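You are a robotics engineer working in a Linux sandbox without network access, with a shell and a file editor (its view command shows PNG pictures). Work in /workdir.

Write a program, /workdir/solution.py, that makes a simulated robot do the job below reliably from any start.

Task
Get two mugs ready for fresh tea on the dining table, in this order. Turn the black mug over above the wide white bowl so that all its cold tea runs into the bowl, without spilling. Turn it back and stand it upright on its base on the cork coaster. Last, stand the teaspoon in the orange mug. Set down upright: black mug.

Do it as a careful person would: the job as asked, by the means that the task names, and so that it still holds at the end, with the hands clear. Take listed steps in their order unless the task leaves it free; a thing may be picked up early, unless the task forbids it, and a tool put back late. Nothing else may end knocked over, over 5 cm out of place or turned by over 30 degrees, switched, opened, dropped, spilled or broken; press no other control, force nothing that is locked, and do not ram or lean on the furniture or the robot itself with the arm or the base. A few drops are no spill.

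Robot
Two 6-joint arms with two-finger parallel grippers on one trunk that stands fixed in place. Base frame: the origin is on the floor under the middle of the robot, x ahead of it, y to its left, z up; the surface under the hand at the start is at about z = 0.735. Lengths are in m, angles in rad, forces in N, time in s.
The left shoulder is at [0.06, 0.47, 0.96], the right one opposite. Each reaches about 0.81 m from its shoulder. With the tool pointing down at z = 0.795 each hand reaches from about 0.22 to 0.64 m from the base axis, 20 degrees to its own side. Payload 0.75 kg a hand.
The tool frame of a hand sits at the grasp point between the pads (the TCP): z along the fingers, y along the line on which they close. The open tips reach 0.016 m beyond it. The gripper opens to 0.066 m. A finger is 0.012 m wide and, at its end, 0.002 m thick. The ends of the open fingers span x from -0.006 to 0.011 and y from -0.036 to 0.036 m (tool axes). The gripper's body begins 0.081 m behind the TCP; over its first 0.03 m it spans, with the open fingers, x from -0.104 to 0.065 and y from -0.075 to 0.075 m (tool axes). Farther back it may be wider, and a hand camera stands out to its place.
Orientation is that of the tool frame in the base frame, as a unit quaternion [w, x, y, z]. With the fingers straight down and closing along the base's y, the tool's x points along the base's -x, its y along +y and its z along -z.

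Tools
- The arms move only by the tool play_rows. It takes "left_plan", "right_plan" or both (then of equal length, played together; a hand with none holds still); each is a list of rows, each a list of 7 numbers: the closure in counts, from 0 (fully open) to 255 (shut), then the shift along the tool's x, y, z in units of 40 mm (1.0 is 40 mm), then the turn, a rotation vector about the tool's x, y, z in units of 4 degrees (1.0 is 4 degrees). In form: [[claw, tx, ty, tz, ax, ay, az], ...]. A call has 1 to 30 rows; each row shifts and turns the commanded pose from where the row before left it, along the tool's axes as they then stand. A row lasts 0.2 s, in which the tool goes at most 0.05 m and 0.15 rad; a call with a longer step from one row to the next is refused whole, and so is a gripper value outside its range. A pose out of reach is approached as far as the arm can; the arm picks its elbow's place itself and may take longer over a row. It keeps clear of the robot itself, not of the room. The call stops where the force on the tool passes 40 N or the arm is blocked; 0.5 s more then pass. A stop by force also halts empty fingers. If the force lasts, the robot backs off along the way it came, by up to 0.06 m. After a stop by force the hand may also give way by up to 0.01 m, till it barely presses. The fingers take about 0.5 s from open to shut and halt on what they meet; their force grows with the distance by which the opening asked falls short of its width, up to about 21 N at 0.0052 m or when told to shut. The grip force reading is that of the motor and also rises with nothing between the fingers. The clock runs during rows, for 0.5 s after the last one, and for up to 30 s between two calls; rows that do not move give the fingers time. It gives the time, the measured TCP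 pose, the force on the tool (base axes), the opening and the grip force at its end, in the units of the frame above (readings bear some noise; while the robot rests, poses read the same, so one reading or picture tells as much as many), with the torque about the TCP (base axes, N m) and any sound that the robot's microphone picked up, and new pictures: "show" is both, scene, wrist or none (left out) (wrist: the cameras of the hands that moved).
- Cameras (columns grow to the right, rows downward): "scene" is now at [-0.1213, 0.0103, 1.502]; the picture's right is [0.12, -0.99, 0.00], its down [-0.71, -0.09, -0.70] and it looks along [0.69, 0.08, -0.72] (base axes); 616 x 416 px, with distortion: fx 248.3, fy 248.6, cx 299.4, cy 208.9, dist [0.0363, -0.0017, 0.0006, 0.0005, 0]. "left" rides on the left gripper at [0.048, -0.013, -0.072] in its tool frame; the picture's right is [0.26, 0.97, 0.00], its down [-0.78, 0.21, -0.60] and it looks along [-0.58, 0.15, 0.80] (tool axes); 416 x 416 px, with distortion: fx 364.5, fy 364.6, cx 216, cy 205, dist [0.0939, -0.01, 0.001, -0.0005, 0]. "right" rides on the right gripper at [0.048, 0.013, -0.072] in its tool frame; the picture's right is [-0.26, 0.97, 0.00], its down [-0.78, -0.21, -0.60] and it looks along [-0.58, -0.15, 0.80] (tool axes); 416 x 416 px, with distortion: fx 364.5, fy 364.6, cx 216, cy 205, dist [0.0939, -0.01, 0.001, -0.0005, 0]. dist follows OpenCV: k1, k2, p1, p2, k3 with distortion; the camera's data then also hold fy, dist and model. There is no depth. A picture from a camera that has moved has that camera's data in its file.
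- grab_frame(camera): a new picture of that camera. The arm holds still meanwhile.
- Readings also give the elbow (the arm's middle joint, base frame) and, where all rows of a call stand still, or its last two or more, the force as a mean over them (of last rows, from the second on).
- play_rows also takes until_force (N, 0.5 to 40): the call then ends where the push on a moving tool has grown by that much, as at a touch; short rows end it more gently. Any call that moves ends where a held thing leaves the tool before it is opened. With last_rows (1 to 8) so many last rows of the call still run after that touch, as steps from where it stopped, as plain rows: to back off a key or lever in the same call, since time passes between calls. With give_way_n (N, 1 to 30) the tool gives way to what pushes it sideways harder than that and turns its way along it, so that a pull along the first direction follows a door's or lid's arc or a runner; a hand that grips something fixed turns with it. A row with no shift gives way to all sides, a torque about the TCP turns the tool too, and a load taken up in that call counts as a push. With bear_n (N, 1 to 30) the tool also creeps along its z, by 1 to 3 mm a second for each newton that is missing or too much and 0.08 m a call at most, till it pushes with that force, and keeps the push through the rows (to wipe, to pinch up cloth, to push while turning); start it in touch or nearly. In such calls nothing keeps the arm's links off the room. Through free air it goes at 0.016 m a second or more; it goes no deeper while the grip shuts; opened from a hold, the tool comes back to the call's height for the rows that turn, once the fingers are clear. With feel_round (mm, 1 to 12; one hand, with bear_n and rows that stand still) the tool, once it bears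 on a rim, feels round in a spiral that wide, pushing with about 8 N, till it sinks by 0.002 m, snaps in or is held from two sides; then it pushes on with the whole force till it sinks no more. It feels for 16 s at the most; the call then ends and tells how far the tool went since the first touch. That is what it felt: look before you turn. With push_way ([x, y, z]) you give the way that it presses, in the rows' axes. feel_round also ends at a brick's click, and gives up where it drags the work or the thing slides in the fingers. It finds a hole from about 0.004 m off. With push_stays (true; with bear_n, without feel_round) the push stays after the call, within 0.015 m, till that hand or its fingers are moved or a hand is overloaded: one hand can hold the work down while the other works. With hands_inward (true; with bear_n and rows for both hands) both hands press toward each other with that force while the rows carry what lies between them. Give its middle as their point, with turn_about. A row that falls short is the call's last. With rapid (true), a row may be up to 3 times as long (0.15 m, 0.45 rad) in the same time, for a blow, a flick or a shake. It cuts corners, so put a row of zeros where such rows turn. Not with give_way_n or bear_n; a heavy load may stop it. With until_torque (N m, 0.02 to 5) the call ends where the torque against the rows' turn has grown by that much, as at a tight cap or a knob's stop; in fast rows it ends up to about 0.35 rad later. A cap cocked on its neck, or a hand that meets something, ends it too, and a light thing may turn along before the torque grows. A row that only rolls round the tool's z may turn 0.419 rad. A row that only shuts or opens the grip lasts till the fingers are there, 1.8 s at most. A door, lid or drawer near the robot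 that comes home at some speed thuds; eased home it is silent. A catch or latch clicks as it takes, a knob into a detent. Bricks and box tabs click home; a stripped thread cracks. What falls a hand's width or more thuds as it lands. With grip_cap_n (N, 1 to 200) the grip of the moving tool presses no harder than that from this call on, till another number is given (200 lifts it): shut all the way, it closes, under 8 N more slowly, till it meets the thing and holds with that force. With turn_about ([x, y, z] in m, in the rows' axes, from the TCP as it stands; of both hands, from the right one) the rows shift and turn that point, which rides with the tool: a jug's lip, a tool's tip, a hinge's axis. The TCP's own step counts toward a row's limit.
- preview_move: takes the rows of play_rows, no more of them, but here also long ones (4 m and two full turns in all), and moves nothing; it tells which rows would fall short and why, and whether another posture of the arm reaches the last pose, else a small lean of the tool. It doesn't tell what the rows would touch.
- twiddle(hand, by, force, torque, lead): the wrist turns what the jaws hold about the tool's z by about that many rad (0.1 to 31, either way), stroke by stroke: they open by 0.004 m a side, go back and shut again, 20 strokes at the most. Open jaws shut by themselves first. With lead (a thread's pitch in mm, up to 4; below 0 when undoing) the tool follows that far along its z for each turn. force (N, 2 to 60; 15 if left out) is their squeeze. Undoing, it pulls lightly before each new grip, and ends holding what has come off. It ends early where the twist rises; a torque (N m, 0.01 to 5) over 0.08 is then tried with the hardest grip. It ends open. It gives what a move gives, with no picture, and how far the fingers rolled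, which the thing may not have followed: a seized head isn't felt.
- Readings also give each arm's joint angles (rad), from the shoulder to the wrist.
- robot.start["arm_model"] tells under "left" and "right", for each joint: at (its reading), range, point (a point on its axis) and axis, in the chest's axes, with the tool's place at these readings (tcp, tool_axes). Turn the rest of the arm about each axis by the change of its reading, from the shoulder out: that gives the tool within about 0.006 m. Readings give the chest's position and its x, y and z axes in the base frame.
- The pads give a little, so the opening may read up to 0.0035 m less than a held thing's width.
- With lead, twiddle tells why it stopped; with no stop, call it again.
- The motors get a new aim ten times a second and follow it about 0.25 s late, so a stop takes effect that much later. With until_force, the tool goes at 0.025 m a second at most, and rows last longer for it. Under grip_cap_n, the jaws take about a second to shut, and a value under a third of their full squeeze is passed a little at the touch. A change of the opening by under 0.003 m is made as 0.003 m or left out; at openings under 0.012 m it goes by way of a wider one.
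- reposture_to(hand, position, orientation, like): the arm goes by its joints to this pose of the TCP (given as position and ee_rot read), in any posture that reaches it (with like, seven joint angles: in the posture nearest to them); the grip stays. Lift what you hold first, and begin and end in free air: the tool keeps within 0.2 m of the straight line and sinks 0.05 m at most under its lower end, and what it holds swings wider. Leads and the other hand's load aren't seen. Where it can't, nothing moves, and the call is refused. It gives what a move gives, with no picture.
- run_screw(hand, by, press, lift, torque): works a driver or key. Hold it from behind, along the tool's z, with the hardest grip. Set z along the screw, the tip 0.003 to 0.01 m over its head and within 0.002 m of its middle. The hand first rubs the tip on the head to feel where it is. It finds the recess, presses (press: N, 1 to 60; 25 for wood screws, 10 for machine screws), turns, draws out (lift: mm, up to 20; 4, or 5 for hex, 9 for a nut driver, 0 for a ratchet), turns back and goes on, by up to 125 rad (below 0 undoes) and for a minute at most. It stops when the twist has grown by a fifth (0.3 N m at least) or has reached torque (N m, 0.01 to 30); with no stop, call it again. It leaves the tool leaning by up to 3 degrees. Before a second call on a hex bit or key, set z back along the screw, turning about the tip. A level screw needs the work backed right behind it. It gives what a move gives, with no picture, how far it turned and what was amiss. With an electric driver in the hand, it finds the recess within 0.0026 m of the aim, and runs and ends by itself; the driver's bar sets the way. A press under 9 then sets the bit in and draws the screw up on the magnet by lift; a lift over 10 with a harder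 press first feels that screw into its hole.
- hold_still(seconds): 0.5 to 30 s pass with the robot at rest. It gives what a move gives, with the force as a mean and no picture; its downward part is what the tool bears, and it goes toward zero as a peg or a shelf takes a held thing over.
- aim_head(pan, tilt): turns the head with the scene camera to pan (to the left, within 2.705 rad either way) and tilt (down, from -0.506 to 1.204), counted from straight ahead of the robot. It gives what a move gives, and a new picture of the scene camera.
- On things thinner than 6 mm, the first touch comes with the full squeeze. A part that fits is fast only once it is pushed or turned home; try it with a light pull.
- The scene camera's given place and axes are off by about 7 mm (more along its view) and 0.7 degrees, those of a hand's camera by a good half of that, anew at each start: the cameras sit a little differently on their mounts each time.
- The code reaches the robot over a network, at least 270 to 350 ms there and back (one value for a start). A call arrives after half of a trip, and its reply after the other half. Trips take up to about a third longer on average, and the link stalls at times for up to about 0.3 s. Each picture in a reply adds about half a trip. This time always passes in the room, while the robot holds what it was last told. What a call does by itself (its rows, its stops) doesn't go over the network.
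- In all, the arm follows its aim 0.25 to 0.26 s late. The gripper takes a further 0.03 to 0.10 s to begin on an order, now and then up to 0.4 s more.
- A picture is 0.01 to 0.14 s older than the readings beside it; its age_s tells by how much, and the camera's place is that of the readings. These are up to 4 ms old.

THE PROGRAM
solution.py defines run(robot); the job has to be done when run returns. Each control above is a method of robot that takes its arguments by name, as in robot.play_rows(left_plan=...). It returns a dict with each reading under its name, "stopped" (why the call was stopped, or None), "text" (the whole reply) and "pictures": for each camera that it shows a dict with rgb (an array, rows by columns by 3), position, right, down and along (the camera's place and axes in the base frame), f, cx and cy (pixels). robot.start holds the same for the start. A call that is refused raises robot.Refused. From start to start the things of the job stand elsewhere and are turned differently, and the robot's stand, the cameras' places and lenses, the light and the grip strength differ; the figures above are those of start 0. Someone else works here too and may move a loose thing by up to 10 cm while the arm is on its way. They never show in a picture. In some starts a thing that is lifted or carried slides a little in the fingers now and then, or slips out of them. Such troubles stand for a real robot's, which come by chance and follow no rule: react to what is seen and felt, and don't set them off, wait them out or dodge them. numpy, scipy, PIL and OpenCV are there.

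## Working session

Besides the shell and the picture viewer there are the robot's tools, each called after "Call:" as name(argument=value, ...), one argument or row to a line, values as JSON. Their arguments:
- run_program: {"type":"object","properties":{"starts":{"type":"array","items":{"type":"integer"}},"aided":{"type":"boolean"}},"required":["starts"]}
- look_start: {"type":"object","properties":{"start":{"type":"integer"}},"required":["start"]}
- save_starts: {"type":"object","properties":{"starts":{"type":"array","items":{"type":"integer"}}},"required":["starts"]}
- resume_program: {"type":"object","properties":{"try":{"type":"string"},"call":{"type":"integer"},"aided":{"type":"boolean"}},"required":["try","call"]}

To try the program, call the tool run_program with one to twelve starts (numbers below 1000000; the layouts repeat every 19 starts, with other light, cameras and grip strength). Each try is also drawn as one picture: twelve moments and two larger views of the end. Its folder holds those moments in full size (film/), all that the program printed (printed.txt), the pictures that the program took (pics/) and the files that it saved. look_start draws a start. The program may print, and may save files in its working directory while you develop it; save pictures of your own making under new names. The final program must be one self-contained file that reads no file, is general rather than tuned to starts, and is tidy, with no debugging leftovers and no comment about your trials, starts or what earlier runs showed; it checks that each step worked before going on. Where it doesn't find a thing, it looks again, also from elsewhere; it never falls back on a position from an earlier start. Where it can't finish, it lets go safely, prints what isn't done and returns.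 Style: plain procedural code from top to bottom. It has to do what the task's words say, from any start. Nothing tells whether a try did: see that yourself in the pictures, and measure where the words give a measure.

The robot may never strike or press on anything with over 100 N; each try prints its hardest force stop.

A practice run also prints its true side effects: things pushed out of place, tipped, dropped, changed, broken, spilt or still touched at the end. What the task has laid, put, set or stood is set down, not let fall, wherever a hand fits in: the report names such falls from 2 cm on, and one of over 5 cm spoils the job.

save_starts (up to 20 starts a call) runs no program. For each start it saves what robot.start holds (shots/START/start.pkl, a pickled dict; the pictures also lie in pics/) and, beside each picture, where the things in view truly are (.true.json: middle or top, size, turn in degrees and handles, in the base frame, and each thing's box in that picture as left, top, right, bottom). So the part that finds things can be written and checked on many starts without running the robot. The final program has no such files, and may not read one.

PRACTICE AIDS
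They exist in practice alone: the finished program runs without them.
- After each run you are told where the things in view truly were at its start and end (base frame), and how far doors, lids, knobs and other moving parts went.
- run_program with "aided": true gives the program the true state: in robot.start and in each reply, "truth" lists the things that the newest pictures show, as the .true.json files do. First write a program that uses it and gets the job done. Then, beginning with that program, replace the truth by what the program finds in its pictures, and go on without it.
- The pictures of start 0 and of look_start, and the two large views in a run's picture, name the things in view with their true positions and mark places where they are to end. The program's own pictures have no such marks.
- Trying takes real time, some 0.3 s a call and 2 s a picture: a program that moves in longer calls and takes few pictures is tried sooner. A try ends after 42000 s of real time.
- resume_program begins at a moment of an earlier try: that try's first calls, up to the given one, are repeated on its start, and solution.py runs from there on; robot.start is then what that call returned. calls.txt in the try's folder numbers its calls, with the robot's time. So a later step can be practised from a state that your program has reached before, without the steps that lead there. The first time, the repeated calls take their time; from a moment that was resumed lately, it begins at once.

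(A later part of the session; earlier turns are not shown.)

View /workdir/v/m.png

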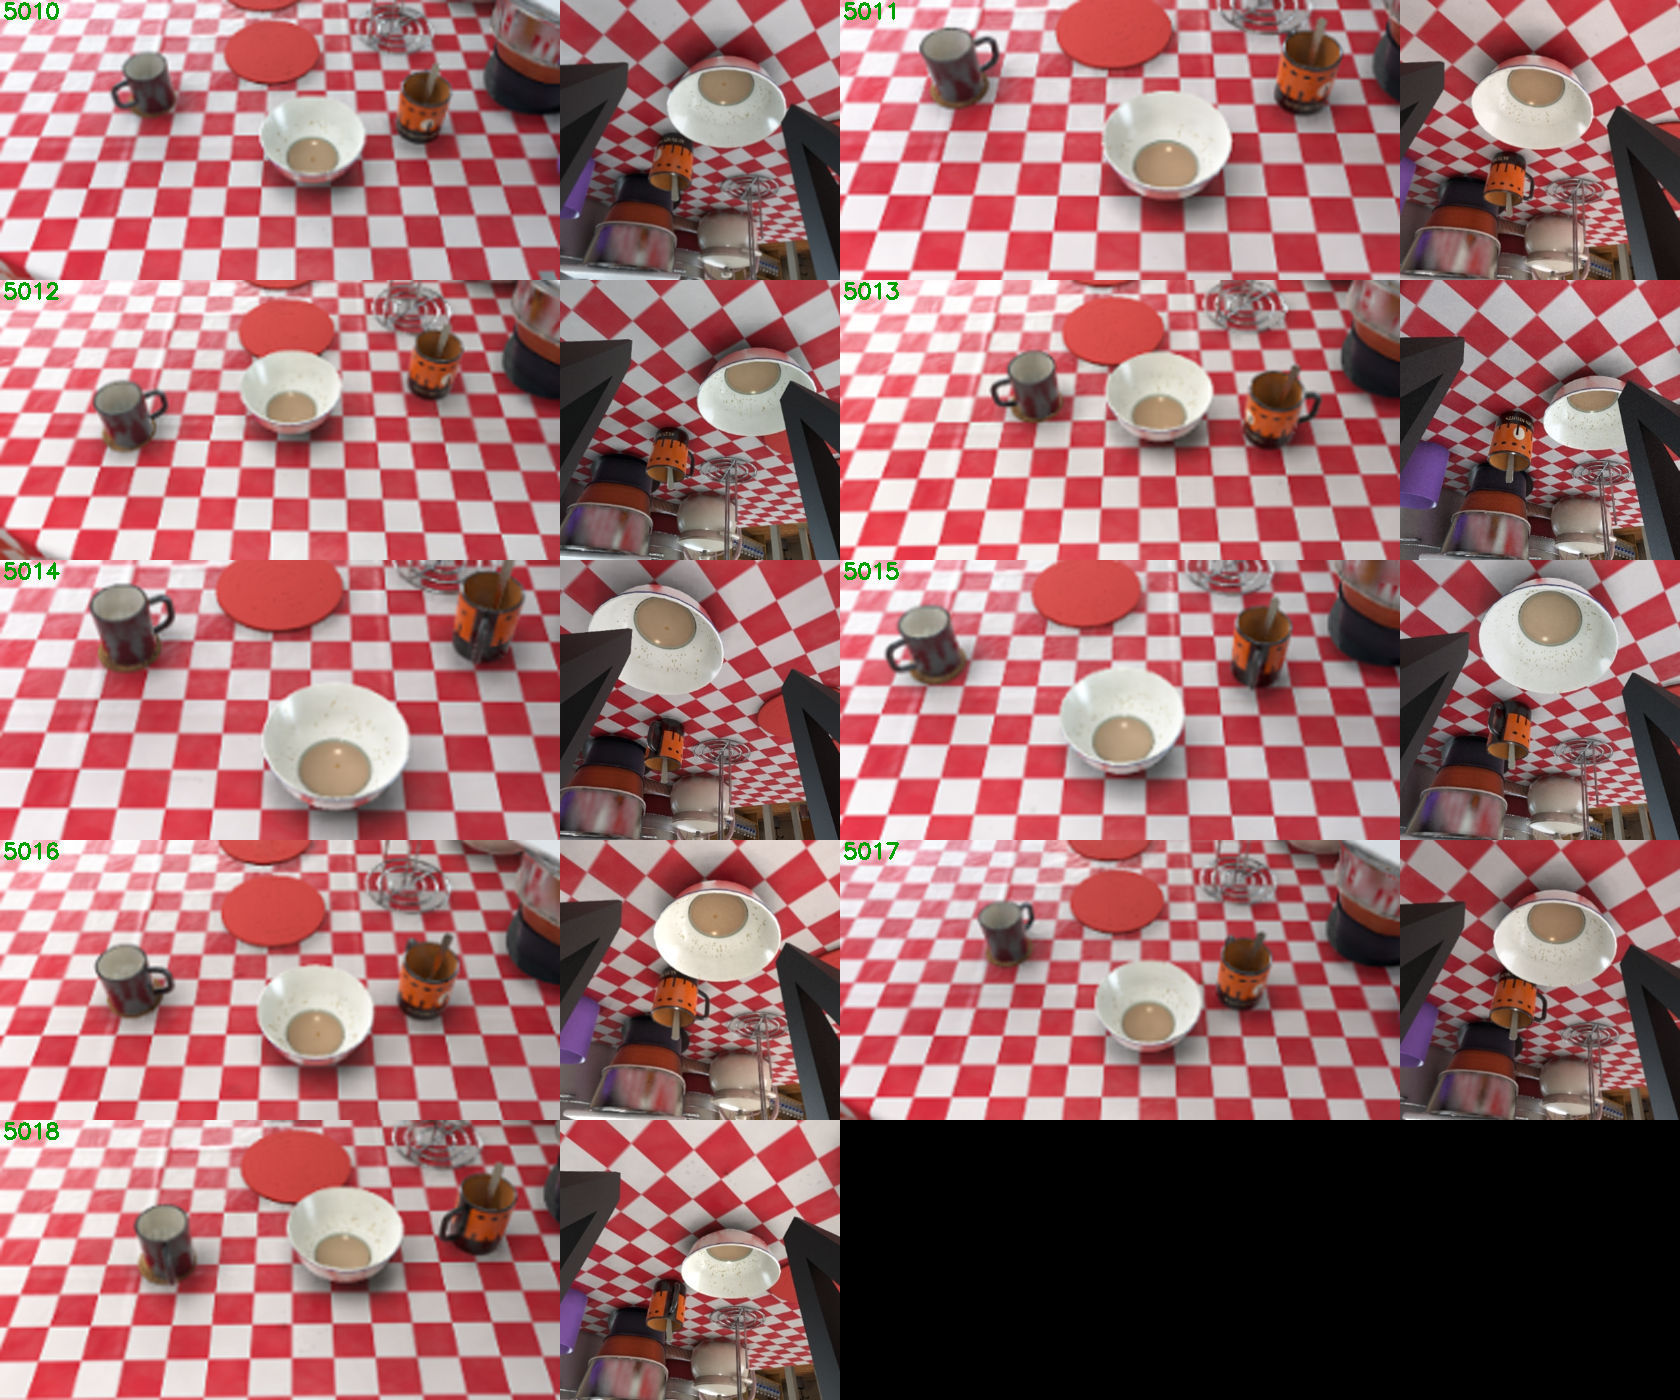

